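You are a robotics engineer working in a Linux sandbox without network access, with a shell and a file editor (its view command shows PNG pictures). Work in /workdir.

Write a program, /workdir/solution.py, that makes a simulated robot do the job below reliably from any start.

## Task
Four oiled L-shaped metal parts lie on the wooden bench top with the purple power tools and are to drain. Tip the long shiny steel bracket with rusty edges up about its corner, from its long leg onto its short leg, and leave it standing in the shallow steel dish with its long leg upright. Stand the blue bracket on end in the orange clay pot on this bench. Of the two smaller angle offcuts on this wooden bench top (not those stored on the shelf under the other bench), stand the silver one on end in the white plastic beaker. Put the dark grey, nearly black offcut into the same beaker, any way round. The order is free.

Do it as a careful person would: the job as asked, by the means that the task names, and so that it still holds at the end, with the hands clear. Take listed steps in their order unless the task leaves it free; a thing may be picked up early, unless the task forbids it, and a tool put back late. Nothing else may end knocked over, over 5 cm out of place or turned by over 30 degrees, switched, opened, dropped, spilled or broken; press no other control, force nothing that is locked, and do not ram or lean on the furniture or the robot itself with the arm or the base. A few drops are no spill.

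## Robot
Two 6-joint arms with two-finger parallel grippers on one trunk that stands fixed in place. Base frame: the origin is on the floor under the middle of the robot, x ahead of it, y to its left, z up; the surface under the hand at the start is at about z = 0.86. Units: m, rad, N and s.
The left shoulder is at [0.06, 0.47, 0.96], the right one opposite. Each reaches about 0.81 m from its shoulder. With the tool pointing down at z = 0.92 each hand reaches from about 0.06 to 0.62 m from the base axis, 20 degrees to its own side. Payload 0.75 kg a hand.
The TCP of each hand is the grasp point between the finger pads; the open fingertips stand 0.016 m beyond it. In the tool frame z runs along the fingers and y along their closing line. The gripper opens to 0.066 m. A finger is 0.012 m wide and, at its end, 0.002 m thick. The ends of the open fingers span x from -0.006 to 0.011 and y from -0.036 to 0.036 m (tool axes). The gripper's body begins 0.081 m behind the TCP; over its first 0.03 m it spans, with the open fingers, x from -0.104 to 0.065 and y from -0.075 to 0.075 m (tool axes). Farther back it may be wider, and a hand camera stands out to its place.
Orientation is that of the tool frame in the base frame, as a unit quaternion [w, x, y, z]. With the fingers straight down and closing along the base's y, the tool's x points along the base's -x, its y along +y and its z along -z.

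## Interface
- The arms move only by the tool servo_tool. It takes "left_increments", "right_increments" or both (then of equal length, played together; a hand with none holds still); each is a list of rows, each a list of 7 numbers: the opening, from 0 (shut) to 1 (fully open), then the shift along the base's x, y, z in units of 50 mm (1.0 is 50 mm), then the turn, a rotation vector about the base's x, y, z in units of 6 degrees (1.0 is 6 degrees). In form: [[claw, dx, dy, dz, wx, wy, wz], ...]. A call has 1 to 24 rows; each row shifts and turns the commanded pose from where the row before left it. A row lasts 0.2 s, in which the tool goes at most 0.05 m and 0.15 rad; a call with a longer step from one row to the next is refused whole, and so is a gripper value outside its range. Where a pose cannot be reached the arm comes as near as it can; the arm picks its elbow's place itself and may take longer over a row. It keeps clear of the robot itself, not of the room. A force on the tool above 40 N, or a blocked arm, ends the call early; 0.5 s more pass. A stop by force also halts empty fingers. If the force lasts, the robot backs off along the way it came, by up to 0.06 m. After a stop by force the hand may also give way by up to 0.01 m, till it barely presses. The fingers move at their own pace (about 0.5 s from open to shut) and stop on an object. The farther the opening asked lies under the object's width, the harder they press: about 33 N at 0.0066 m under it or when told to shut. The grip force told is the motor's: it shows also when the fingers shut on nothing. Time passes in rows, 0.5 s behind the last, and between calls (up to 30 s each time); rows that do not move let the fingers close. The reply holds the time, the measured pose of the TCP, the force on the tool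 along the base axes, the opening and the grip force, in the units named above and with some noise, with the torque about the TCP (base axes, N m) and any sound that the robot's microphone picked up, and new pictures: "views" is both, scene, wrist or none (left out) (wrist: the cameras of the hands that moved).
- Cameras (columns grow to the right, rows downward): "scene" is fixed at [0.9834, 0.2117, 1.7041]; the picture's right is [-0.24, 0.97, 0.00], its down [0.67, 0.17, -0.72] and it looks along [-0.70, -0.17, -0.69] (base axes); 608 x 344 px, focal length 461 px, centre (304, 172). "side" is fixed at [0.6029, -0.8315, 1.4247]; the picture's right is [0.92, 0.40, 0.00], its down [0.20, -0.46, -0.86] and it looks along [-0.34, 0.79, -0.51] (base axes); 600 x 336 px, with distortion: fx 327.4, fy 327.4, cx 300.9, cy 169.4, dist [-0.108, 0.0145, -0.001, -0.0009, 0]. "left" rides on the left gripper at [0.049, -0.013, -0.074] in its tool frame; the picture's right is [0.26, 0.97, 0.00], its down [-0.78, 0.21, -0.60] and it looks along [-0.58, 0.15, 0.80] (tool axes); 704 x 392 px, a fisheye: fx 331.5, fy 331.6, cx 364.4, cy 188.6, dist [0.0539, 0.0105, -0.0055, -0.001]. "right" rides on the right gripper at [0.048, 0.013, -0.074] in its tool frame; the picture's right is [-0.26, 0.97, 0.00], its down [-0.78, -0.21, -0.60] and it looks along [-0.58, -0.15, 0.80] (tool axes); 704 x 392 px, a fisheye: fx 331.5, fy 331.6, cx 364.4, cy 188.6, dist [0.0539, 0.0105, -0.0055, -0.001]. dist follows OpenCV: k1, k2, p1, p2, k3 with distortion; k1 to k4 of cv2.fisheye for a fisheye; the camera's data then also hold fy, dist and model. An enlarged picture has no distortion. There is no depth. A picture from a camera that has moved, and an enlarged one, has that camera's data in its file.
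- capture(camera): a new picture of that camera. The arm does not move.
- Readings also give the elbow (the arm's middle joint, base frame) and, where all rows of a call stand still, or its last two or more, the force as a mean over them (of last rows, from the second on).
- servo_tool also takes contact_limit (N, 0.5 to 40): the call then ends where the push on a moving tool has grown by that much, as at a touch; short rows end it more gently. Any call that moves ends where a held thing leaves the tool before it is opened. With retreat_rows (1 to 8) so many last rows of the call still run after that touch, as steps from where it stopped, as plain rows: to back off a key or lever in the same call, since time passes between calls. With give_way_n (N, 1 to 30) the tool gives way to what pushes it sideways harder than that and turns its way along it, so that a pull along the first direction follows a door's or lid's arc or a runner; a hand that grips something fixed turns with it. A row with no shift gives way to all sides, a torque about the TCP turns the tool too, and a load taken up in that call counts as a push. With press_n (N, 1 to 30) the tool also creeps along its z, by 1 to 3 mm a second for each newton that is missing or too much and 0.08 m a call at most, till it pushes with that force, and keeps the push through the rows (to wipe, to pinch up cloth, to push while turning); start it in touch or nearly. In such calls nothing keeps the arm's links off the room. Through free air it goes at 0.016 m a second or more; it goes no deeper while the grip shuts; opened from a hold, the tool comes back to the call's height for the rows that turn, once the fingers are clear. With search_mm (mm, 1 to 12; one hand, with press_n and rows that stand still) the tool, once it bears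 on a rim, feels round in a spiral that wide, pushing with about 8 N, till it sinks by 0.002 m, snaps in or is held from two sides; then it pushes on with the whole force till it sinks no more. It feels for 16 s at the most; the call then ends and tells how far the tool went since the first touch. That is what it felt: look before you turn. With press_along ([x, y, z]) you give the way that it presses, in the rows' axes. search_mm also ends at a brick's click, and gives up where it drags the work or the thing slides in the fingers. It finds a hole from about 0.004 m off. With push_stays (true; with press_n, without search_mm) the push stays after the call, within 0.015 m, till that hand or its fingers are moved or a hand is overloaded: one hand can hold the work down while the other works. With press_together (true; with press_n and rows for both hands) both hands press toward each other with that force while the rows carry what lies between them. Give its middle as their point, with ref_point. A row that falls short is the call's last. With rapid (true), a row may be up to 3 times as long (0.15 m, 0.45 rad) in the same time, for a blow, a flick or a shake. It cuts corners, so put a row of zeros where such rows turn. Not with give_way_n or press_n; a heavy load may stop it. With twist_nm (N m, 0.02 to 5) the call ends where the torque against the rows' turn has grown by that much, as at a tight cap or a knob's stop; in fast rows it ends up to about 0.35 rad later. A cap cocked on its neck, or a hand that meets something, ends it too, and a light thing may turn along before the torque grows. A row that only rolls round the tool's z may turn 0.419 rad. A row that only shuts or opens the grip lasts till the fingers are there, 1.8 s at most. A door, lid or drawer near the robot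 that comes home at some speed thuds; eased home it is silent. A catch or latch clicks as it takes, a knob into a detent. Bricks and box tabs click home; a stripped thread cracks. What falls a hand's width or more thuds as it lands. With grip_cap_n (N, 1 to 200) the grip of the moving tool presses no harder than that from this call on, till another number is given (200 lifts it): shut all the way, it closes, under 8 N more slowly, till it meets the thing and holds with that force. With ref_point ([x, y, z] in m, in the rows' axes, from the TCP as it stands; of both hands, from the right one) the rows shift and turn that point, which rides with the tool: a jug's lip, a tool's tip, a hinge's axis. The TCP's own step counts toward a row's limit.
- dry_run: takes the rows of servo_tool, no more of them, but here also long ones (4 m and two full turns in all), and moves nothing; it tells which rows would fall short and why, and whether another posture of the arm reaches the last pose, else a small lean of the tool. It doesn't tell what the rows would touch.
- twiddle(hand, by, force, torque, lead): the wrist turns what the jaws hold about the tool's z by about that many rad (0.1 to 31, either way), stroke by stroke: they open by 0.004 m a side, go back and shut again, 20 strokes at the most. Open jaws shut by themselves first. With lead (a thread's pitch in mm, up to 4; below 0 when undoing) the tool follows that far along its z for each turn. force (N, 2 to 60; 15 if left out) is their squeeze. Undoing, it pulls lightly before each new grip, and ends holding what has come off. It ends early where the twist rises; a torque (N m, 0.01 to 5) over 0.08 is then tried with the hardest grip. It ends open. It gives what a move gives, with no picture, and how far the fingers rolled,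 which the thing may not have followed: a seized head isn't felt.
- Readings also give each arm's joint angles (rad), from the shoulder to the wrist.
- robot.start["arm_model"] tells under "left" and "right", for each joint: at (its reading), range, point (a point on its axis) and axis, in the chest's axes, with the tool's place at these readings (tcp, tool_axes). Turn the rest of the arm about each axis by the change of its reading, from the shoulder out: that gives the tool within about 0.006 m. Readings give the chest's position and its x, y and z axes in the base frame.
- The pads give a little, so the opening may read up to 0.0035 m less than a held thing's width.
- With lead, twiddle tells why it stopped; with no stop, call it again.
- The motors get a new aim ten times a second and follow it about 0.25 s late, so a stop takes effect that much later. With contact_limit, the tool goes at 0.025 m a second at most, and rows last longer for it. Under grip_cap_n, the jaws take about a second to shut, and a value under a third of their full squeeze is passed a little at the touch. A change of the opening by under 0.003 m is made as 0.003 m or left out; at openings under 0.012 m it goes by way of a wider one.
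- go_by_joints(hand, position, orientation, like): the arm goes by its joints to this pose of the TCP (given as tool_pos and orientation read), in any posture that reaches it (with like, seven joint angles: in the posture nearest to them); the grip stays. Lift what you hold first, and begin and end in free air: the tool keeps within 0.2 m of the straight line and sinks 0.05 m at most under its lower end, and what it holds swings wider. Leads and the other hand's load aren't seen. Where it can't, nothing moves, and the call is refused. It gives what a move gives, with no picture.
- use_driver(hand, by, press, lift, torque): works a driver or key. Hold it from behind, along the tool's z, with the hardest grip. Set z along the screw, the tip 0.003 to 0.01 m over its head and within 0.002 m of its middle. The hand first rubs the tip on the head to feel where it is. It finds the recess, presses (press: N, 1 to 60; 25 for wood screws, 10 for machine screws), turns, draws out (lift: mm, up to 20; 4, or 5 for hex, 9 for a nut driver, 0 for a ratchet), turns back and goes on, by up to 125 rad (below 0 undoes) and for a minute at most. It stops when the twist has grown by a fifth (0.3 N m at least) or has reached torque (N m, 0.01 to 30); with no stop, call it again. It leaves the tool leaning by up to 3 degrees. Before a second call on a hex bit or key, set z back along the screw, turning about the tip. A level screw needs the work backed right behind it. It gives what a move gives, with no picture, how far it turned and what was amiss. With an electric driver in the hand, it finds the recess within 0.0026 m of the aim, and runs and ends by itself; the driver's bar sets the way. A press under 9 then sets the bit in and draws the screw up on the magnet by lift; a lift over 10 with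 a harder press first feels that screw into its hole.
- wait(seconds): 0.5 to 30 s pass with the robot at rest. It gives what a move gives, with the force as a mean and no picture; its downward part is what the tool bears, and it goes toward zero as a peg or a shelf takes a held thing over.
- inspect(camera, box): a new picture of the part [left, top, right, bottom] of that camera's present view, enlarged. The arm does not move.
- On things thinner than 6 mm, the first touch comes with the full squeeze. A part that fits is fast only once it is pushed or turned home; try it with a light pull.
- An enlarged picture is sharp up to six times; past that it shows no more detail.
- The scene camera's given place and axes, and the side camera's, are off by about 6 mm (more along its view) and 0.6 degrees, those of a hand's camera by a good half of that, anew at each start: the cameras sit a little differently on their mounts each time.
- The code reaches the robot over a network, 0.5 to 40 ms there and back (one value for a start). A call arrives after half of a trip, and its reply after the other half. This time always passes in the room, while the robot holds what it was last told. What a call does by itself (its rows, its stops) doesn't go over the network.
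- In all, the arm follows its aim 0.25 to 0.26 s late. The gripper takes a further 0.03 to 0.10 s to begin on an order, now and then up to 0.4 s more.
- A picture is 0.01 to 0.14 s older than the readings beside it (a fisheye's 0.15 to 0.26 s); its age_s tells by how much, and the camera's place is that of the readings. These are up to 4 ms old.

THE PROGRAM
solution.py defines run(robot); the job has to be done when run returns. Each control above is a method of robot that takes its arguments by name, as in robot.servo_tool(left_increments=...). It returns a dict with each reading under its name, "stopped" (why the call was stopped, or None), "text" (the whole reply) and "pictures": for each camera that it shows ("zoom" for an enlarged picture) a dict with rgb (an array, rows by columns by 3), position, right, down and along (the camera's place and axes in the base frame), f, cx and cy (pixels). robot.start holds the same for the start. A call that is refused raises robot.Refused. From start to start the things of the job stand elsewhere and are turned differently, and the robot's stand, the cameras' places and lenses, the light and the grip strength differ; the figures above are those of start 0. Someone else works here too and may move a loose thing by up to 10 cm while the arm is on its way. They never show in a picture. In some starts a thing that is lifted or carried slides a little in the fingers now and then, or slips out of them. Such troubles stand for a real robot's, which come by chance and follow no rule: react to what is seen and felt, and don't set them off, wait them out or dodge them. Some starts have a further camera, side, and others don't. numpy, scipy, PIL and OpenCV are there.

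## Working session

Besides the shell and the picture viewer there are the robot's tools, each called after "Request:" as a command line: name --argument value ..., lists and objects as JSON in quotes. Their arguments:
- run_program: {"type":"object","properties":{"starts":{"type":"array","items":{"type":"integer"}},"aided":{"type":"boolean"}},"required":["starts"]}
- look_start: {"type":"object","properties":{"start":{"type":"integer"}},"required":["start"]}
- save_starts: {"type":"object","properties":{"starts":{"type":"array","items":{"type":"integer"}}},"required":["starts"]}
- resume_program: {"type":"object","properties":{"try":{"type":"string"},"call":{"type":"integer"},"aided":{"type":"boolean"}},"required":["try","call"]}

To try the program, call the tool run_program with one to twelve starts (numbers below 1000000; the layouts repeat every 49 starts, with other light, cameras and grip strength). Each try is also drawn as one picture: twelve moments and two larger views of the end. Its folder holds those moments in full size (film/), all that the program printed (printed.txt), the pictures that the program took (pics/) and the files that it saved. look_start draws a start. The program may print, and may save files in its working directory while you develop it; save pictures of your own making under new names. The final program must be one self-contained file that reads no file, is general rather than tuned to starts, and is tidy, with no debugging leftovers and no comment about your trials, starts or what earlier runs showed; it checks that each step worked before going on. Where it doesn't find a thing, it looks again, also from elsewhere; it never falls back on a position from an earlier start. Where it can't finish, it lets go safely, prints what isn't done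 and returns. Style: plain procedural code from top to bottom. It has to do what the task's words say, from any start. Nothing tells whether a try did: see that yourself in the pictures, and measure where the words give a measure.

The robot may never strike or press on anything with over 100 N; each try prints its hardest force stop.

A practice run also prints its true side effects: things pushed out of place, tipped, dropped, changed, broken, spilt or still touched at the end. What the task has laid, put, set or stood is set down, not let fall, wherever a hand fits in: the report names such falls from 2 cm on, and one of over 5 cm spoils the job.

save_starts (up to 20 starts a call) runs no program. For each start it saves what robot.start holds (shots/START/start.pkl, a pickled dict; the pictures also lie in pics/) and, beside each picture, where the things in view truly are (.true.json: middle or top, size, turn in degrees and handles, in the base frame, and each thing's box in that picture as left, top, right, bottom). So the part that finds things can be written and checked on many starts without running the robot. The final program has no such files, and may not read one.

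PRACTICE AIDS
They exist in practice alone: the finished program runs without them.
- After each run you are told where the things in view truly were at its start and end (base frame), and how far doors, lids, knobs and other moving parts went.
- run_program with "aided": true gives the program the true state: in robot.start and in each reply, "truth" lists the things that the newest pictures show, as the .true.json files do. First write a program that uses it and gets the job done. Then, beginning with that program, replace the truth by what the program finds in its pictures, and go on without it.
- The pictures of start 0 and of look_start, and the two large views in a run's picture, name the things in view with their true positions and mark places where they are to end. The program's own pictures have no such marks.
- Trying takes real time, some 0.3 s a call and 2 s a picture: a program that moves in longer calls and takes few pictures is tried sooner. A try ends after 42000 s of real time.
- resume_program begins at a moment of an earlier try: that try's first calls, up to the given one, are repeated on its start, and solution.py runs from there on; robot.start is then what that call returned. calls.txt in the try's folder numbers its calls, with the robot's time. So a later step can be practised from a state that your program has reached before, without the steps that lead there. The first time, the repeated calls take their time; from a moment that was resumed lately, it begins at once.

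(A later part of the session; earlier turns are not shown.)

```bash
cd /workdir; cat src/4_*.py
```

```text
# ---------------------------------------------------------------- clearance and reach

def tool_spheres():
    """The gripper as spheres (x, y, z, radius), and points on one finger."""
    spheres = []
    for frame, half, _ in blocks(GRIPPER):
        radius = half.min()
        points = block_points([(frame, half - radius, 0)], 1.3 * radius)
        spheres.append(np.column_stack([points, np.full(len(points), 1.2 * radius + 0.002)]))
    finger = []
    for z in (0.0165, 0.011, 0.005, -0.002, -0.010, -0.019, -0.030, -0.042, -0.056, -0.070):
        x0, x1, y0, y1 = finger_section(z)
        finger.append(grid([x0, x1] if z > 0 else [x0, (x0 + x1) / 2, x1], [y0, y1], [z]))
    return np.vstack(spheres), np.vstack(finger)


BODY, FINGER_POINTS = tool_spheres()
PART_POINTS = {name: block_points(part_blocks(name), 0.011) for name in PARTS}
PART_POINTS = {name: points[np.unique(np.round(points / 0.006), axis=0, return_index=True)[1]]
               for name, points in PART_POINTS.items()}


def obstacles(w, hand, but=()):
    """The boxes and the cups that a hand has to keep clear of."""
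    solids = blocks(OUTFIT, where(w, "bench")) + blocks(STAND)
    for other in HANDS:
        if hand and other != hand:
            solids += [(frame, half, rounding + 0.02) for frame, half, rounding in arm_solids(w, other)]
    names = [name for name in w.things if name not in but and not w.things[name].hand]
    solids += [solid for name in names if name in PARTS for solid in part_blocks(name, where(w, name))]
    return Record(solids=solids, cups=[(name, where(w, name)) for name in names if name in CUPS])


def distance(room, points, radii=0.0):
    """For each set of points, how near it comes to an obstacle (up to 4 cm)."""
    low, high = points.min(-2) - np.max(radii) - 0.04, points.max(-2) + np.max(radii) + 0.04
    best = np.full(len(points), 0.04)
    for solid in room.solids:
        reach = np.abs(solid[0][:3, :3]) @ solid[1] + solid[2]
        near = ((low < solid[0][:3, 3] + reach) & (high > solid[0][:3, 3] - reach)).all(-1)
        if near.any():
            best[near] = np.minimum(best[near], (block_distance([solid], points[near]) - radii).min(-1))
    for name, frame in room.cups:
        near = ((low < frame[:3, 3] + (0.06, 0.06, 0.14)) & (high > frame[:3, 3] - 0.06)).all(-1)
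        if near.any():
            best[near] = np.minimum(best[near], (wall_distance(name, frame, points[near]) - radii).min(-1))
    return best


def hand_clearance(room, hand, tools, opening):
    finger = FINGER_POINTS + (0, opening / 2, 0)
    fingers, body = apply(tools, np.vstack([finger, finger * (1, -1, 1)])), apply(tools, BODY[:, :3])
    wrist, elbow = apply(tools, (0, 0, -WRIST)), forward(hand, inverse(hand, tools))[1]
    forearm = wrist[:, None] + (elbow - wrist)[:, None] * np.linspace(0, 0.7, 6)[:, None]
    return np.min([distance(room, fingers), distance(room, body, BODY[:, 3]), distance(room, forearm, 0.042),
                   (body[..., 2] - BODY[:, 3]).min(-1) - BENCH_Z + 0.003,
                   np.where(fingers[..., 2].min(-1) < BENCH_Z - 0.006, -1, 1)], 0)


def tightness(clearance):
    """The cost of a narrow gap."""
    return np.where(clearance < 0.002, np.inf, 8 * ramp(clearance, 0.016, 0) ** 3)


def strain(joints):
    """The cost of being near a joint's limit, a stretched arm or a straight wrist."""
    margin = np.minimum(joints - JOINT_LOW, JOINT_HIGH - joints)
    return np.where(margin.min(-1) < 0, np.inf, 1.5 * (ramp(margin, 0.25, 0) ** 2).sum(-1))


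def sequence_costs(w, room, hand, sequences, opening):
    """The cost of each row of tool poses that the arm is to pass through in turn."""
    joints = joints_for(w, hand, sequences)
    costs = strain(joints).max(-1)
    costs[np.abs(np.diff(joints, axis=1)).max((1, 2), initial=0) > 1.2] = np.inf
    for failed in w.arms[hand].failed:
        costs += 1.5 * (np.abs(joints - failed).max(-1) < 0.15).any(-1)
    clearance = np.full(len(costs), 0.04)
    for k in range(sequences.shape[1]):
        live = np.isfinite(costs) & (clearance >= 0.002)
        if live.any():
            clearance[live] = np.minimum(clearance[live], hand_clearance(room, hand, sequences[live, k], opening))
    return costs + tightness(clearance)


def in_hand_view(points):
    """Whether a hand's camera sees points that are given in the tool's frame."""
    ray = points - HAND_CAMERA
    angle = np.arctan2(-ray[..., 0], ray[..., 2])
    return (angle > 9 * DEG) & (angle < 65 * DEG)


# ---------------------------------------------------------------- grips and placings

def foot_frame(name, gripped):
    """A frame in the middle of the end that a part will stand on, with z toward the grip."""
    _, b, width, _ = PARTS[name]
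    if name in BRACKETS:
        return pose(turn(1, np.pi / 2), (0, 0, b / 2))
    end = np.sign(gripped[1])
    return pose(turn(0, -end * np.pi / 2), (0.013, -end * width / 2, 0.013))


def hover_height(cup):
    return CUPS[cup].profile[-1][1] - CUPS[cup].seat + (0.016 if cup == "dish" else 0.025)


def release_opening(width):
    return min(width + (0.026 if width > 0.01 else 0.013), FULL_OPENING)


def withdrawn(tools):
    """Where the opened hand goes from a part that it has stood up."""
    return raised(tools @ pose(position=(0, 0, -0.03)), 0.025)


def stand_costs(w, hand, name, stood, grips, width):
    """The cost of standing a part in each of these poses in its cup's frame, with each grip."""
    cup, foot = GOAL[name], foot_frame(name, grips[0, :3, 3])
    parts, lift = where(w, cup) @ stood, hover_height(cup)
    room = obstacles(w, None, [name] + [cup] * (name in BRACKETS))
    fit = np.min([distance(room, apply(raised(parts, h), PART_POINTS[name])) for h in (0, lift / 2, lift)], 0)
    costs = tightness(fit + (0.004 if cup == "beaker" else 0))[:, None]
    costs = costs + 1.5 * ~in_hand_view(apply(inv(grips), foot[:3, 3]))
    good = np.isfinite(costs)
    if good.any():
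        tools = (parts[:, None] @ grips)[good]
        sequences = np.stack([raised(tools, lift), raised(tools, lift / 2), tools, withdrawn(tools)], 1)
        costs[good] += sequence_costs(w, obstacles(w, None, [name]), hand, sequences, release_opening(width))
        costs[good] += 0.08 * np.abs(joints_for(w, hand, tools) - w.arms[hand].aim).sum(-1)
    return costs


def placings(w, hand, name, grips, width):
    """For each grip on one end of a part, the cost of the best way to stand the part in its
    cup, and the part's pose there in the cup's frame."""
    cup = GOAL[name]
    offsets = 0.021 * turn(2, np.arange(8) * np.pi / 4)[..., 0] if cup == "beaker" else np.zeros((1, 3))
    feet = pose(turn(2, np.arange(0, 360, 10) * DEG)[:, None], offsets + CUPS[cup].seat * UP)
    stood = feet.reshape(-1, 4, 4) @ inv(foot_frame(name, grips[0, :3, 3]))
    costs = stand_costs(w, hand, name, stood, grips, width)
    return costs.min(0), stood[costs.argmin(0)]


def pinches(name, frame, for_standing):
    """Grips on the faces of a leg that points up, as the tool's poses in the part's frame,
    and their costs. To stand a part on end, it is taken at one end with the hand leaning."""
    tools, costs = [np.zeros((0, 4, 4))], [np.zeros(0)]
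    for leg, normal in enumerate((2, 0)):
        for sign in (-1, 1) if abs(frame[2, normal]) < 0.25 else ():
            corners = apply(frame, block_points(part_blocks(name)[leg:leg + 1], 1))
            inward = sign * unit(np.cross(UP, frame[:3, normal]))
            length, deepest = np.ptp(corners @ inward), min(np.ptp(corners[:, 2]) - 0.009, 0.026)
            if for_standing:
                lean, inset, short = grid(np.arange(15, 51, 5) * DEG, [0.015, 0.009], [0.0]).T
                along = inset - length / 2 + 0.012 * np.sin(lean)
                costs.append(0.7 * (inset < 0.01) + 1.5 * ramp(lean, 40 * DEG, 10 * DEG))
            else:
                lean, share, short = grid(np.arange(-50, 51, 5) * DEG, [-0.25, 0, 0.25], [0, 0.005, 0.01]).T
                along = share * length + 0.008 * np.sin(lean)
                costs.append(2 * np.abs(share) + lean ** 2 + 100 * short)
            points = corners.mean(0) + np.outer(along, inward)
            points[:, 2] = corners[:, 2].max() - deepest + short + 0.0055 * np.abs(np.sin(lean))
            tools.append(tool_pose(points, np.arctan2(inward[1], inward[0]), lean))
    return inv(frame) @ np.concatenate(tools), np.concatenate(costs)


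def above(tools):
    """The pose from which a hand comes straight down onto a grip."""
    return raised(tools, np.maximum(BENCH_Z + 0.066 - apply(tools, FINGERTIP)[..., 2], 0.04))


def approach_costs(w, hand, name, frame, tools, width):
    """For each pose that grips a part that lies so, its cost and the opening to come down with."""
    room = obstacles(w, None, [name])
    room.solids += part_blocks(name, frame)
    sequences = np.stack([tools, raised(tools, 0.02), above(tools)], 1)
    openings = width + np.array([0.022, 0.013] if width > 0.01 else [0.027, 0.017])
    costs = np.array([sequence_costs(w, room, hand, sequences, opening) for opening in openings])
    return costs.min(0), openings[costs.argmin(0)]


def tipping_holds(name, frame):
    """Where the fingers can close across a part near one end, so that it swivels between them:
    the point and the closing direction in the part's frame, the width there, and a cost."""
    a, _, width, t = PARTS[name]
    if name in BRACKETS:
        axis, across = ((0, 1, 0), width) if abs(frame[2, 1]) < 0.3 else ((0, 0, 1), t)
        return [((a - inset, 0, t / 2), axis, across, cost) for inset, cost in ((0.024, 0.0), (0.016, 0.3))]
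    if frame[2, 0] < -0.5 and frame[2, 2] < -0.5:
        return [((a / 2, end * (width / 2 - 0.014), a / 2), unit(np.array([1, 0, -1])), a * np.sqrt(2), 0.0)
                for end in (-1, 1)]
    return []


def tipping_arc(name, frame, point, axis, slide, shares):
    """A part's poses as it is tipped upright about its far end, which may slide a little;
    the angles by which it has turned then, and the direction in which it tips."""
    along, axis = frame[:3, :3] @ foot_frame(name, point)[:3, 2], unit(frame[:3, :3] @ axis * (1, 1, 0))
    axis = axis if axis @ np.cross(along, UP) > -0.1 else -axis
    ahead, corners = np.cross(axis, UP), apply(frame, block_points(part_blocks(name), 1))
    low = corners[corners[:, 2] < corners[:, 2].min() + 0.0015]
    angles = np.asarray(shares) * np.arctan2(-along @ ahead, along[2])
    six = np.hstack([np.outer(slide * (np.cos(angles) - 1), ahead), np.outer(angles, axis)])
    return twist(six, low[(low @ ahead).argmax()]) @ frame, angles, ahead


def swivel_point(lean, on_top):
    """The point between the fingers about which a part swivels; for one that lies flat on
    the top, it is at the corner of the fingertips that touches the top."""
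    return FINGERTIP + np.multiply.outer(on_top * np.tanh(lean / (8 * DEG)), (0.004, 0, 0)) \
        - (0, 0, 0.0025 if on_top else 0.007)


def tipping_tools(points, angles, ahead, facing, first, last):
    """The poses of the hand that tips a part, for stacks of first and last leans. The part
    swivels first, while its weight helps most; then the hand turns along with it."""
    first, last = np.asarray(first)[..., None], np.asarray(last)[..., None]
    leans = last + facing * np.minimum(angles[-1] - angles, facing * (first - last))
    anchor = swivel_point(first, points[0, 2] < BENCH_Z + 0.012)
    return tool_pose(points, np.arctan2(facing * ahead[1], facing * ahead[0]), leans, anchor)


def best_tipping(w, hand, name, frame, placing_costs):
    """The best way to tip a part upright and to carry it so into its cup, or None."""
    leans, room, best = np.arange(-60, 61, 10) * DEG, obstacles(w, None, [name]), None
    for slide in (0.0, 0.04, 0.08):
        for point, axis, width, extra in tipping_holds(name, frame):
            parts, angles, ahead = tipping_arc(name, frame, point, axis, slide, np.linspace(0, 1, 7))
            gaps = distance(room, apply(np.concatenate([parts[2:], raised(parts[-1:], 0.02)]), PART_POINTS[name]))
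            overhang = not on_bench(w, apply(parts[-1], foot_frame(name, point)[:3, 3]), 0.005)
            base = extra + tightness(gaps.min() + 0.004)
            base += 150 * slide + 6 * overhang if name == "steel" else 8 * slide + 1.5 * overhang
            points = apply(parts, point)
            for facing in (1, -1):
                if base >= (best.cost if best else np.inf):
                    break
                ends = tipping_tools(points, angles, ahead, facing, leans, leans)
                finish = placing_costs(inv(parts[-1]) @ ends[:, -1], width)
                start, openings = approach_costs(w, hand, name, frame, ends[:, 0], width)
                swivel = angles[-1] - facing * (leans[:, None] - leans)
                costs = base + start[:, None] + finish + (0.5 + 30 * slide) * swivel
                costs += 2 * ramp(swivel, 50 * DEG, 90 * DEG) ** 2
                i, j = np.nonzero((costs < (best.cost if best else np.inf)) & (swivel > -5 * DEG)
                                  & (swivel < angles[-1] + DEG) & (np.abs(leans) < 51 * DEG)[:, None])
                if not len(i):
                    continue
                tools = tipping_tools(points, angles, ahead, facing, leans[i], leans[j])
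                sequences = np.concatenate([tools, raised(tools[:, -1:], 0.02)], 1)
                costs = costs[i, j] + sequence_costs(w, room, hand, sequences, width)
                k = costs.argmin()
                if costs[k] < (best.cost if best else np.inf):
                    best = Record(cost=costs[k], hand=hand, name=name, kind="tip", width=width,
                                  grip=inv(frame) @ tools[k, 0], opening=openings[i[k]], point=point, axis=axis,
                                  slide=slide, facing=facing, first=leans[i[k]], last=leans[j[k]])
    return best


def best_pick(w, hand, name, frame, known):
    """The best way for a hand to take a part that lies so and stand it in its cup, or None.
    The costs of placing are remembered in known."""
    def placing_costs(grips, width):
        key = (hand, name, *np.round(grips[0, :3, :3].ravel(), 1), *np.round(grips[0, :3, 3], 2))
        if key not in known:
            known[key] = placings(w, hand, name, grips, width)[0]
        return known[key]

    if max(norm(place[:2, 3] - SHOULDER[hand][:2]) for place in (frame, where(w, GOAL[name]))) > 0.82:
        return None
    if tipping_holds(name, frame):
        return best_tipping(w, hand, name, frame, placing_costs)
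    (grips, extra), width, best = pinches(name, frame, True), PARTS[name][3], None
    if not len(grips):
        return None
    costs, openings = approach_costs(w, hand, name, frame, frame @ grips, width)
    for k in np.argsort(costs + extra):
        if costs[k] + extra[k] + 0.8 >= (best.cost if best else np.inf):
            break
        cost = costs[k] + extra[k] + placing_costs(grips[k:k + 1], width)[0]
        if cost < (best.cost if best else np.inf):
            best = Record(cost=cost, hand=hand, name=name, kind="stand", width=width,
                          grip=grips[k], opening=openings[k])
    return best


def cheapest(plans):
    return min((plan for plan in plans if plan), key=lambda plan: plan.cost, default=None)


def free_spots(w, name, frame):
    """Poses like this one all over the bare top, with room around them, the nearest first."""
    (x0, y0), (x1, y1) = FREE_TOP
    x, y, yaw = grid(np.arange(x0 + 0.03, x1, 0.03), np.arange(y0 + 0.2, y1 - 0.1, 0.035), np.arange(-180, 180, 20) * DEG).T
    middle = apply(frame, middle_of(name)) * (1, 1, 0)
    places = apply(where(w, "bench"), np.column_stack([x, y, 0 * x])) * (1, 1, 0)
    spots = pose(turn(2, yaw), places) @ pose(position=-middle) @ frame
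    effort = 3 * norm(places - middle, axis=1) + 0.3 * np.abs(yaw)
    good = on_bench(w, apply(spots, block_points(part_blocks(name), 1)), 0.012).all(1) & (effort < 2)
    good[good] = distance(obstacles(w, None, [name]), apply(spots[good], PART_POINTS[name][::2])) > 0.022
    order = np.argsort(effort[good])
    return spots[good][order], effort[good][order]


def edge_grips(name, frame):
    """Grips across a bracket's long leg near its centre of mass, and their costs."""
    a, b, _, t = PARTS[name]
    offset, facing, lean = grid([-0.015, 0, 0.015, 0.03], [0, np.pi], np.arange(-45, 46, 9) * DEG).T
    points = apply(frame, np.outer(a * a / (2 * (a + b - t)) + offset, (1, 0, 0)) + (0, 0, t / 2))
    tools = tool_pose(points, np.arctan2(frame[1, 0], frame[0, 0]) + facing, lean,
                      swivel_point(lean, points[:, 2].max() < BENCH_Z + 0.012))
    return inv(frame) @ tools, 0.5 + 40 * np.abs(offset) + 2 * lean ** 2


def lifting_ways(w, name):
    """The best few ways for each hand to lift a part as it lies, as plans without a place."""
    frame, ways = where(w, name), []
    kinds = [(*pinches(name, frame, False), PARTS[name][3], 4 * (name == "steel"))]
    if name in BRACKETS and abs(frame[2, 1]) < 0.3 and abs(frame[2, 0]) < 0.5:
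        kinds.append((*edge_grips(name, frame), PARTS[name][2], 0))
    for grips, extra, width, more in kinds:
        for hand in HANDS if len(grips) else ():
            costs, openings = approach_costs(w, hand, name, frame, frame @ grips, width)
            costs += extra + more
            for _ in range(4):
                k = costs.argmin()
                if np.isfinite(costs[k]):
                    ways.append(Record(cost=costs[k], hand=hand, name=name, kind="shift",
                                       width=width, grip=grips[k], opening=openings[k]))
                costs[np.abs(grips - grips[k]).max((1, 2)) < 0.2] = np.inf
    return ways


def laying_strain(w, hand, tools):
    return strain(joints_for(w, hand, np.stack([tools, above(tools)]))).max(0)


def best_shift(w, name, known):
    """The best way to lay a part where a hand can take it better, or None."""
    ways, (spots, effort) = lifting_ways(w, name), free_spots(w, name, where(w, name))
    if not ways or not len(spots):
        return None
    lay = np.array([way.cost + laying_strain(w, way.hand, spots @ way.grip) for way in ways])
    order = np.argsort(effort + lay.min(0) + 1.5 * w.random.random(len(spots)))
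    best = None
    for count, k in enumerate(order[:200]):
        if not np.isfinite(lay[:, k].min()) or (best and count > (25 if best.then < 3 else 70)):
            break
        then = cheapest(best_pick(w, hand, name, spots[k], known) for hand in HANDS)
        for j in np.argsort(lay[:, k])[:5] if then else ():
            way, cost = ways[j], ways[j].cost + then.cost + effort[k]
            if np.isfinite(lay[j, k]) and (not best or cost < best.cost):
                cost += approach_costs(w, way.hand, name, spots[k], spots[k:k + 1] @ way.grip, way.width)[0][0]
                if cost < (best.cost if best else np.inf):
                    best = Record(**{**vars(way), "cost": cost}, spot=spots[k], then=then.cost)
    return best


def spot_aside(w, hand, name, width):
    """The nearest place where the held part can be put down on the top, or None."""
    grip, here = grip_on(w, name), apply(where(w, name), middle_of(name))
    best, spot = np.inf, None
    for rank, rotation in enumerate(resting_poses(name)):
        rest = pose(position=(*here[:2], BENCH_Z)) @ template(name, rotation)[0]
        spots, effort = free_spots(w, name, rest)
        if not len(spots):
            continue
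        effort = effort + laying_strain(w, hand, spots @ grip) + 2 * (rank not in (0, 4))
        for k in np.argsort(effort)[:40]:
            if effort[k] < best:
                cost = effort[k] + approach_costs(w, hand, name, spots[k], spots[k:k + 1] @ grip, width)[0][0]
                if cost < best:
                    best, spot = cost, spots[k]
    return spot


def next_plan(w, names):
    """What to do next: stand a part that is easy to take, or else lay one better."""
    known = {}
    best = cheapest(best_pick(w, hand, name, where(w, name), known) for name in names for hand in HANDS)
    if best and best.cost < 5:
        return best
    shift = cheapest(best_shift(w, name, known) for name in names)
    return shift if shift and (not best or shift.cost + 1.5 < best.cost) else best
```

```bash
cd /workdir; cat src/5_*.py
```

```text
# ---------------------------------------------------------------- moving

class Setback(Exception):
    """A step didn't go as planned; the hand gets clear and the step is planned anew."""


def dead_band(hand, joints):
    """How far each joint trails its command because of friction."""
    reach = norm(apply(forward(hand, joints)[0], (0, 0, -WRIST))[:2] - SHOULDER[hand][:2])
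    return np.array([0.18, 0.25 + 1.6 * reach, 0.3, 0.15, 0.15, 0.1]) * DEG


def send(w, hand, rows, **options):
    arm, before, w.moving = w.arms[hand], read_joints(w, hand), hand
    rows = [[float(np.clip(arm.opening / FULL_OPENING, 0, 1)), *map(float, row)] for row in rows]
    w.reply = w.robot.servo_tool(**{hand + "_increments": rows}, **options)
    fade_drift(w, hand, norm(read_joints(w, hand) - before))
    if w.reply["stopped"]:
        arm.aim, arm.slack = read_joints(w, hand), np.zeros(6)
        raise Setback(w.reply["stopped"])


def paced(hand, path, speed):
    """Joint readings along a path, a row apart, with a gentle start and end."""
    fine = np.vstack([np.linspace(a, b, 12, endpoint=False) for a, b in zip(path, path[1:])] + [path[-1]])
    lengths = np.maximum(norm(np.diff(forward(hand, fine)[0][:, :3, 3], axis=0), axis=1),
                         np.abs(np.diff(fine, axis=0)).max(1) / 4.5) + 1e-9
    gone = np.cumsum(lengths) - lengths / 2
    pace = np.minimum(speed, 0.003 + np.sqrt(0.008 * np.minimum(gone, lengths.sum() - gone)))
    times = np.append(0, np.cumsum(lengths / pace))
    rows = np.linspace(0, times[-1], int(times[-1] + 0.8) + 1 + (times[-1] < 0.2))[1:]
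    return np.column_stack([np.interp(rows, times, angles) for angles in fine.T])


def play(w, hand, path, speed, start=None, take_up=True):
    """Move through these joint readings at so many metres a row. The path is counted from the
    present readings, so that an error left over is made good, unless a start is given."""
    arm = w.arms[hand]
    here = read_joints(w, hand) if start is None else start
    last, rows, marks = forward(hand, here + arm.slack * dead_band(hand, here))[0], [], []
    for step in paced(hand, np.vstack([here, path]), speed):
        if take_up:
            arm.slack = np.clip(arm.slack + (step - here) / (0.12 * DEG), -1, 1)
        tool = forward(hand, step + arm.slack * dead_band(hand, step))[0]
        row = np.append((tool[:3, 3] - last[:3, 3]) / 0.05, vector_of(tool @ inv(last)) / (6 * DEG))
        pieces = int(max(norm(row[:3]) / 0.9, norm(row[3:]) / 1.35)) + 1
        rows += [row / pieces] * pieces
        marks += [tool] * pieces
        here, last = step, tool
    arm.aim = here
    for k in range(0, len(rows), 23):
        send(w, hand, rows[k:k + 23] + [np.zeros(6)])
        behind = inv(marks[k:k + 23][-1]) @ read_tool(w, hand)
        if norm(behind[:3, 3]) > 0.06 or norm(vector_of(behind)) > 0.3:
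            raise Setback("the arm didn't follow")


def lag(w, hand, point=FINGERTIP):
    """How far a point of the tool is from where it was sent."""
    return apply(where(w, hand), point) - apply(tool_at(w, hand, w.arms[hand].aim), point)


def move_through(w, hand, tools, speed):
    path = joints_for(w, hand, np.array(tools))
    steps = np.diff(np.vstack([read_joints(w, hand), path]), axis=0)
    w.arms[hand].goal = path[-1]
    if (np.minimum(path - JOINT_LOW, JOINT_HIGH - path) < -0.11).any() or np.abs(steps).max() > 1.0:
        raise Setback("out of the arm's reach")
    play(w, hand, path, speed)


def move_straight(w, hand, tool, speed=0.012):
    here = where(w, hand)
    six = np.append(tool[:3, 3] - here[:3, 3], vector_of(tool @ inv(here)))
    count = int(max(norm(six[:3]) / speed, norm(six[3:]) / 0.06)) + 1
    move_through(w, hand, twist(np.outer(np.arange(1, count + 1) / count, six), here[:3, 3]) @ here, speed)


def settle(w, hand, tool, point=FINGERTIP, tolerance=0.0018):
    """Nudge the joints until a point of the tool is where it should be."""
    goal = joints_for(w, hand, tool)
    for _ in range(6):
        here, now = read_joints(w, hand), where(w, hand)
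        if norm(apply(now, point) - apply(tool, point)) < tolerance and norm(vector_of(now @ inv(tool))) < DEG:
            break
        if np.abs(goal - here).max() > 0.25:
            raise Setback("the arm didn't get there")
        play(w, hand, [np.where(np.abs(goal - here) > 0.08 * DEG, goal, here)], 0.012)


def set_fingers(w, hand, opening, rows=3, **options):
    w.arms[hand].opening = opening
    send(w, hand, np.zeros((rows, 6)), **options)


def touch_down(w, hand, tool, point, beyond=0.012):
    """Lower the tool toward a pose until it stops following, and leave it barely pressing."""
    arm = w.arms[hand]
    heights = [apply(where(w, hand), point)[2]]
    drop = heights[0] - apply(tool, point)[2]
    start = read_joints(w, hand) - joints_for(w, hand, raised(tool, drop))
    origin = read_joints(w, hand)
    for depth in np.arange(drop - 0.002, -beyond - 0.005, -0.002):
        play(w, hand, [joints_for(w, hand, raised(tool, depth)) + start], 0.01, origin)
        origin = arm.aim
        heights.append(apply(where(w, hand), point)[2])
        if len(heights) > 2 and heights[-3] - heights[-1] < 0.0009 and lag(w, hand, point)[2] > 0.004:
            back = joints_for(w, hand, raised(tool, depth + lag(w, hand, point)[2] - 0.001)) + start
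            play(w, hand, [back], 0.01, origin, take_up=False)
            return
    raise Setback("felt nothing underneath")


def find_path(w, hand, goal, upright):
    """A clear way to the goal's joint readings, over a map of likely postures; or None."""
    room, opening = obstacles(w, hand), max(w.reply[hand + "_width"], w.arms[hand].opening)
    load = load_of(w, hand)
    held = inv(grip_on(w, load)) if load else None

    def clearance(tools):
        gaps = np.minimum(hand_clearance(room, hand, tools, opening), apply(tools, FINGERTIP)[:, 2] - BENCH_Z)
        if load:
            points = apply(tools @ held, PART_POINTS[load])
            gaps = np.min([gaps, distance(room, points), points[..., 2].min(-1) - BENCH_Z], 0)
        if upright:
            gaps[np.abs(long_axis(load, tools @ held)[:, 2]) < np.cos(20 * DEG)] = -1
        return gaps

    ends = np.array([read_joints(w, hand), goal])
    end_tools = tool_at(w, hand, ends)
    end_gaps = clearance(end_tools)
    if end_gaps.min() == -1 and upright:
        return None

    def allowed(joints):
        tools = tool_at(w, hand, joints)
        away = (norm(tools[:, None, :3, 3] - end_tools[:, :3, 3], axis=-1)
                + 0.1 * norm(tools[:, None, :3, :3] - end_tools[:, :3, :3], axis=(-1, -2)))
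        return clearance(tools) >= np.minimum((end_gaps + 0.25 * away - 0.003).min(1), 0.022)

    lifted = np.array([raised(end_tools @ pose(position=(0, 0, -back)), height)
                       for back in (0, 0.04) for height in (0.025, 0.05, 0.09, 0.14, 0.2)])
    lifted = np.clip(joints_for(w, hand, lifted), JOINT_LOW, JOINT_HIGH)
    for count in (60, 400):
        picks, share = w.random.integers(len(lifted), size=(2, count)), w.random.random((count, 1))
        nodes = lifted[picks[0], 0] * share + lifted[picks[1], 1] * (1 - share)
        nodes += w.random.standard_normal((count, 6)) * w.random.random((count, 1)) * (0.3, 0.3, 0.3, 0.5, 0.4, 0.5)
        if upright:
            tools = tool_at(w, hand, nodes)
            along = long_axis(load, tools @ held)
            level = rotation_of(np.cross(along, UP) * np.sign(along[:, 2:]))
            nodes = joints_for(w, hand, pose(level @ tools[:, :3, :3], tools[:, :3, 3]))
        nodes = np.vstack([lifted.reshape(-1, 6), np.clip(nodes, JOINT_LOW, JOINT_HIGH)])
        nodes = np.vstack([ends, nodes[allowed(nodes)]])
        lengths = norm((nodes[:, None] - nodes) * (1.5, 1.5, 1.2, 0.5, 0.7, 0.35), axis=-1)
        graph, cleared = lengths ** 1.3 + 0.12, set()
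        for _ in range(count + 150):
            total, previous = dijkstra(graph, indices=1, return_predecessors=True)
            if not np.isfinite(total[0]):
                break
            route = [0]
            while route[-1] != 1:
                route.append(previous[route[-1]])
            for i, j in set(zip(route, route[1:])) - cleared:
                if allowed(np.linspace(nodes[i], nodes[j], int(lengths[i, j] / 0.03) + 3)).all():
                    cleared.add((i, j))
                else:
                    graph[i, j] = graph[j, i] = 0
            if cleared.issuperset(zip(route, route[1:])):
                return nodes[route[1:]]
    return None


def travel(w, hand, tool, upright=False):
    """Take a hand to a pose by a clear way; a part that can swivel is kept upright if it can be."""
    goal = w.arms[hand].goal = joints_for(w, hand, tool)
    path = find_path(w, hand, goal, upright)
    if path is None and upright:
        path = find_path(w, hand, goal, False)
    if path is None:
        raise Setback("no clear way")
    play(w, hand, path, 0.022 if load_of(w, hand) else 0.032)


def other_hand(hand):
    return HANDS[1 - HANDS.index(hand)]


def park(w, hand):
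    """Take a hand up and out to its own side."""
    tool = tool_pose((0.29, 1.15 * SHOULDER[hand][1], 1.17), 0.0, 15 * DEG)
    if norm(where(w, hand)[:3, 3] - tool[:3, 3]) > 0.05:
        travel(w, hand, tool)


# ---------------------------------------------------------------- looking

def zoom_on(w, camera, point, reach):
    """An enlarged view of a fixed camera around a point, or None if it doesn't see it."""
    picture = w.fixed[camera]
    axes = np.array([picture[k] for k in ("right", "down", "along")])
    local = axes @ (point - picture["position"])
    pixel, size = project(picture, local), np.array(picture["rgb"].shape[1::-1])
    if not in_picture(picture, pixel):
        return None
    half = np.minimum(reach * picture["f"] / norm(local) * size / size[1], size / 2)
    pixel = np.clip(pixel, half, size - half)
    box = [int(value) for value in np.append(pixel - half, pixel + half)]
    return new_view(w, camera, w.robot.inspect(camera=camera, box=box)["pictures"]["zoom"])


def take_views(w, hand, point, reach=0.13):
    views = [zoom_on(w, camera, point, reach) for camera in w.fixed]
    if hand:
        views.append(new_view(w, hand, w.robot.capture(camera=hand)["pictures"][hand]))
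    return [view for view in views if view]


def freeze(w, views):
    for view in views:
        view.frozen = camera_at(w, view)
    return views


def middle(w, name):
    return apply(where(w, name), middle_of(name) + (CUPS[name].profile[-1][1] / 2 * UP if name in CUPS else 0))


def better_pose(w, views, name, watched):
    """A pose at which a thing shows clearly better than at the noted one, or None."""
    thing, (seen, share) = w.things[name], support(w, views, name)
    if thing.hand:
        if watched and share < 0.55:
            return try_poses(w, views, name, swivelled_poses(thing.frame), SLIPPED, 0.4, thing.hand)
    elif name in PARTS and in_cup(w, name):
        if watched and share < 0.45:
            frame = try_poses(w, views, name, leaning_poses(name, where(w, name)), LOOSE, 0.45)
            if frame is None and share < 0.3:
                return search(w, views, name, resting_poses(name), 0.6)
            return frame
    elif watched and share < (0.72 if name in PARTS else 0.55):
        return search(w, views, name, resting_poses(name)[:1 if share > 0.5 else None])
    elif seen > 0.25 and share < 0.4:
        return search(w, views, name, resting_poses(name), 0.62)
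    return None


def has_gone(w, views, name):
    """Whether a thing that should show plainly on the top doesn't."""
    if w.things[name].hand or (name in PARTS and in_cup(w, name)):
        return False
    seen, share = support(w, views, name)
    return seen > 0.15 and share < 0.33


def lose(w, name):
    w.lost[name] = where(w, name)
    del w.things[name]


def observe(w, views, watched=()):
    """Bring what is known up to date with new pictures. The watched things, and any that
    plainly aren't where they were, are sought anew."""
    hands = [view.camera for view in views if view.camera in HANDS]
    for view in views:
        if view.camera in hands:
            fit_fingers(w, view)
    fingers = [hand for hand in hands if w.arms[hand].sighted and w.reply[hand + "_width"] > 0.06]
    for name in watched:
        if not w.things[name].hand:
            lengthwise = 0.006 * np.abs(long_axis(name, where(w, name))) * (1, 1, 0) * (name in PARTS)
            loosen(w, name, NUDGED + np.append(lengthwise, np.zeros(3)))
    before = remembered(w)
    update(w, views, list(w.things) + fingers)
    poses = {name: better_pose(w, views, name, name in watched) for name in without(w.things, "bench")}
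    moved = {name: frame for name, frame in poses.items() if frame is not None}
    gone = [name for name in watched if name not in moved and has_gone(w, views, name)]
    if moved or gone:
        w.x, w.cov, w.things = before
        for name, frame in moved.items():
            for part in contents(w, name):
                set_thing(w, part, frame @ inv(where(w, name)) @ where(w, part), LOOSE)
            hand, level = w.things[name].hand, name in CUPS or has_room(w, name, frame)
            set_thing(w, name, frame, SLIPPED if hand else LYING if level else LOOSE, hand)
        for name in gone:
            lose(w, name)
        update(w, views, list(w.things) + fingers)
    if gone:
        raise Setback(TITLE[gone[0]] + " isn't where it was")


def look(w, hand, watched, point=None):
    observe(w, take_views(w, hand, middle(w, watched[0]) if point is None else point), watched)


def viewpoints(w, hand, point):
    """Poses from which a hand's camera sees a point between the open fingers, the best first."""
    heading, lean, height = grid(np.arange(-180, 180, 15) * DEG, np.arange(-20, 51, 10) * DEG, [1.10, 1.14, 1.18]).T
    rotation = tool_pose(np.zeros(3), heading, lean)[:, :3, :3]
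    sight = rotation @ unit(np.array([-0.55, 0, 0.83]))
    eye = point + sight * ((height + 0.08 - point[2]) / np.minimum(sight[:, 2], -0.1))[:, None]
    tools = pose(rotation, eye - rotation @ HAND_CAMERA)
    joints = joints_for(w, hand, tools)
    costs = strain(joints) + 12 * norm(eye - point, axis=1) + 0.25 * np.abs(joints - read_joints(w, hand)).sum(1)
    good = np.isfinite(costs)
    tools, costs, eye = tools[good], costs[good], eye[good]
    costs[hand_clearance(obstacles(w, hand), hand, tools, FULL_OPENING) < 0.035] = np.inf
    around = point + grid([-0.05, 0, 0.05], [-0.05, 0, 0.05], [0.01])
    outfit = blocks(OUTFIT[1:], where(w, "bench"))
    costs += [4 * behind_blocks(outfit, place, around, 0.005).mean() for place in eye]
    return tools[np.argsort(costs)[:np.isfinite(costs).sum()]]


def go_and_see(w, hand, point, watched=(), rank=0):
    """Look at a point with the fixed cameras and, from nearby, with an empty hand's camera."""
    tools = viewpoints(w, hand, point)
    if len(tools):
        park(w, other_hand(hand))
        travel(w, hand, tools[min(rank, len(tools) - 1)])
        if w.arms[hand].opening < FULL_OPENING:
            set_fingers(w, hand, FULL_OPENING)
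    views = take_views(w, hand, point, 0.15)
    observe(w, views, watched)
    return freeze(w, views)


def nearer_hand(point):
    return min(HANDS, key=lambda hand: norm(point - SHOULDER[hand]))


SEARCH_ORDER = ("pot", "beaker", "blue", "dark", "dish", "steel", "silver")


def find(w, views, name, rotations):
    """Seek a missing thing on the top, and note it if it is found."""
    frame = search(w, views, name, rotations)
    if frame is not None:
        set_thing(w, name, frame, SQUARE if name == "bench" else LYING)
        update(w, views, [name])


def first_look(w):
    """Find the bench, and roughly the things on it, before the hands go near."""
    pictures = w.robot.start["pictures"]
    for hand in HANDS:
        fit_fingers(w, new_view(w, hand, pictures[hand]))
    fixed = [new_view(w, camera, pictures[camera]) for camera in w.fixed]
    find(w, fixed, "bench", [np.eye(3)])
    for y in (0.5, 0.3):
        if "bench" not in w.things:
            for hand in HANDS:
                move_straight(w, hand, tool_pose((0.33, np.copysign(y, SHOULDER[hand][1]), 1.2), 0.0, 0.8))
            fixed = [new_view(w, camera, w.robot.capture(camera=camera)["pictures"][camera])
                     for camera in (*w.fixed, *HANDS)]
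            find(w, fixed, "bench", [np.eye(3)])
    for name in SEARCH_ORDER if "bench" in w.things else ():
        find(w, fixed, name, [np.eye(3)])


def survey(w, count):
    """Look over the top with both hands, which also calibrates them, and seek all that is
    missing or shows badly. Each further survey looks from other places."""
    views = []
    for hand, y in (("right", 0.08), ("right", -0.2), ("left", 0.2), ("left", 0.48)):
        views += go_and_see(w, hand, apply(where(w, "bench"), (-0.17, y, 0.02)), rank=14 * count)
    for name in SEARCH_ORDER:
        settled = name not in w.things or (in_cup(w, name) if name in PARTS else contents(w, name))
        if not settled and support(w, views, name)[1] < (0.72 if name in PARTS else 0.6):
            del w.things[name]
    for name in SEARCH_ORDER:
        if name not in w.things:
            find(w, views, name, resting_poses(name)[:None if count else 1])


def seek(w, name, frame):
    """Look for a thing around the place where it was last, also in its cup."""
    point = np.append(apply(frame, middle_of(name))[:2], BENCH_Z + 0.03)
    views = []
    for rank in (0, 25):
        views += go_and_see(w, nearer_hand(point), point, rank=rank)
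        find(w, views, name, resting_poses(name))
        if name not in w.things and GOAL.get(name) in w.things:
            cup = where(w, GOAL[name])
            if norm((point - cup[:3, 3])[:2]) < 0.07:
                drop = apply(frame, PART_POINTS[name])[:, 2].min() - BENCH_Z - CUPS[GOAL[name]].seat
                fallen = try_poses(w, views, name, leaning_poses(name, raised(frame, -drop)), LOOSE, 0.4)
                if fallen is not None:
                    set_thing(w, name, fallen, LOOSE)
                    update(w, views, [name])
        if name in w.things:
            return
```

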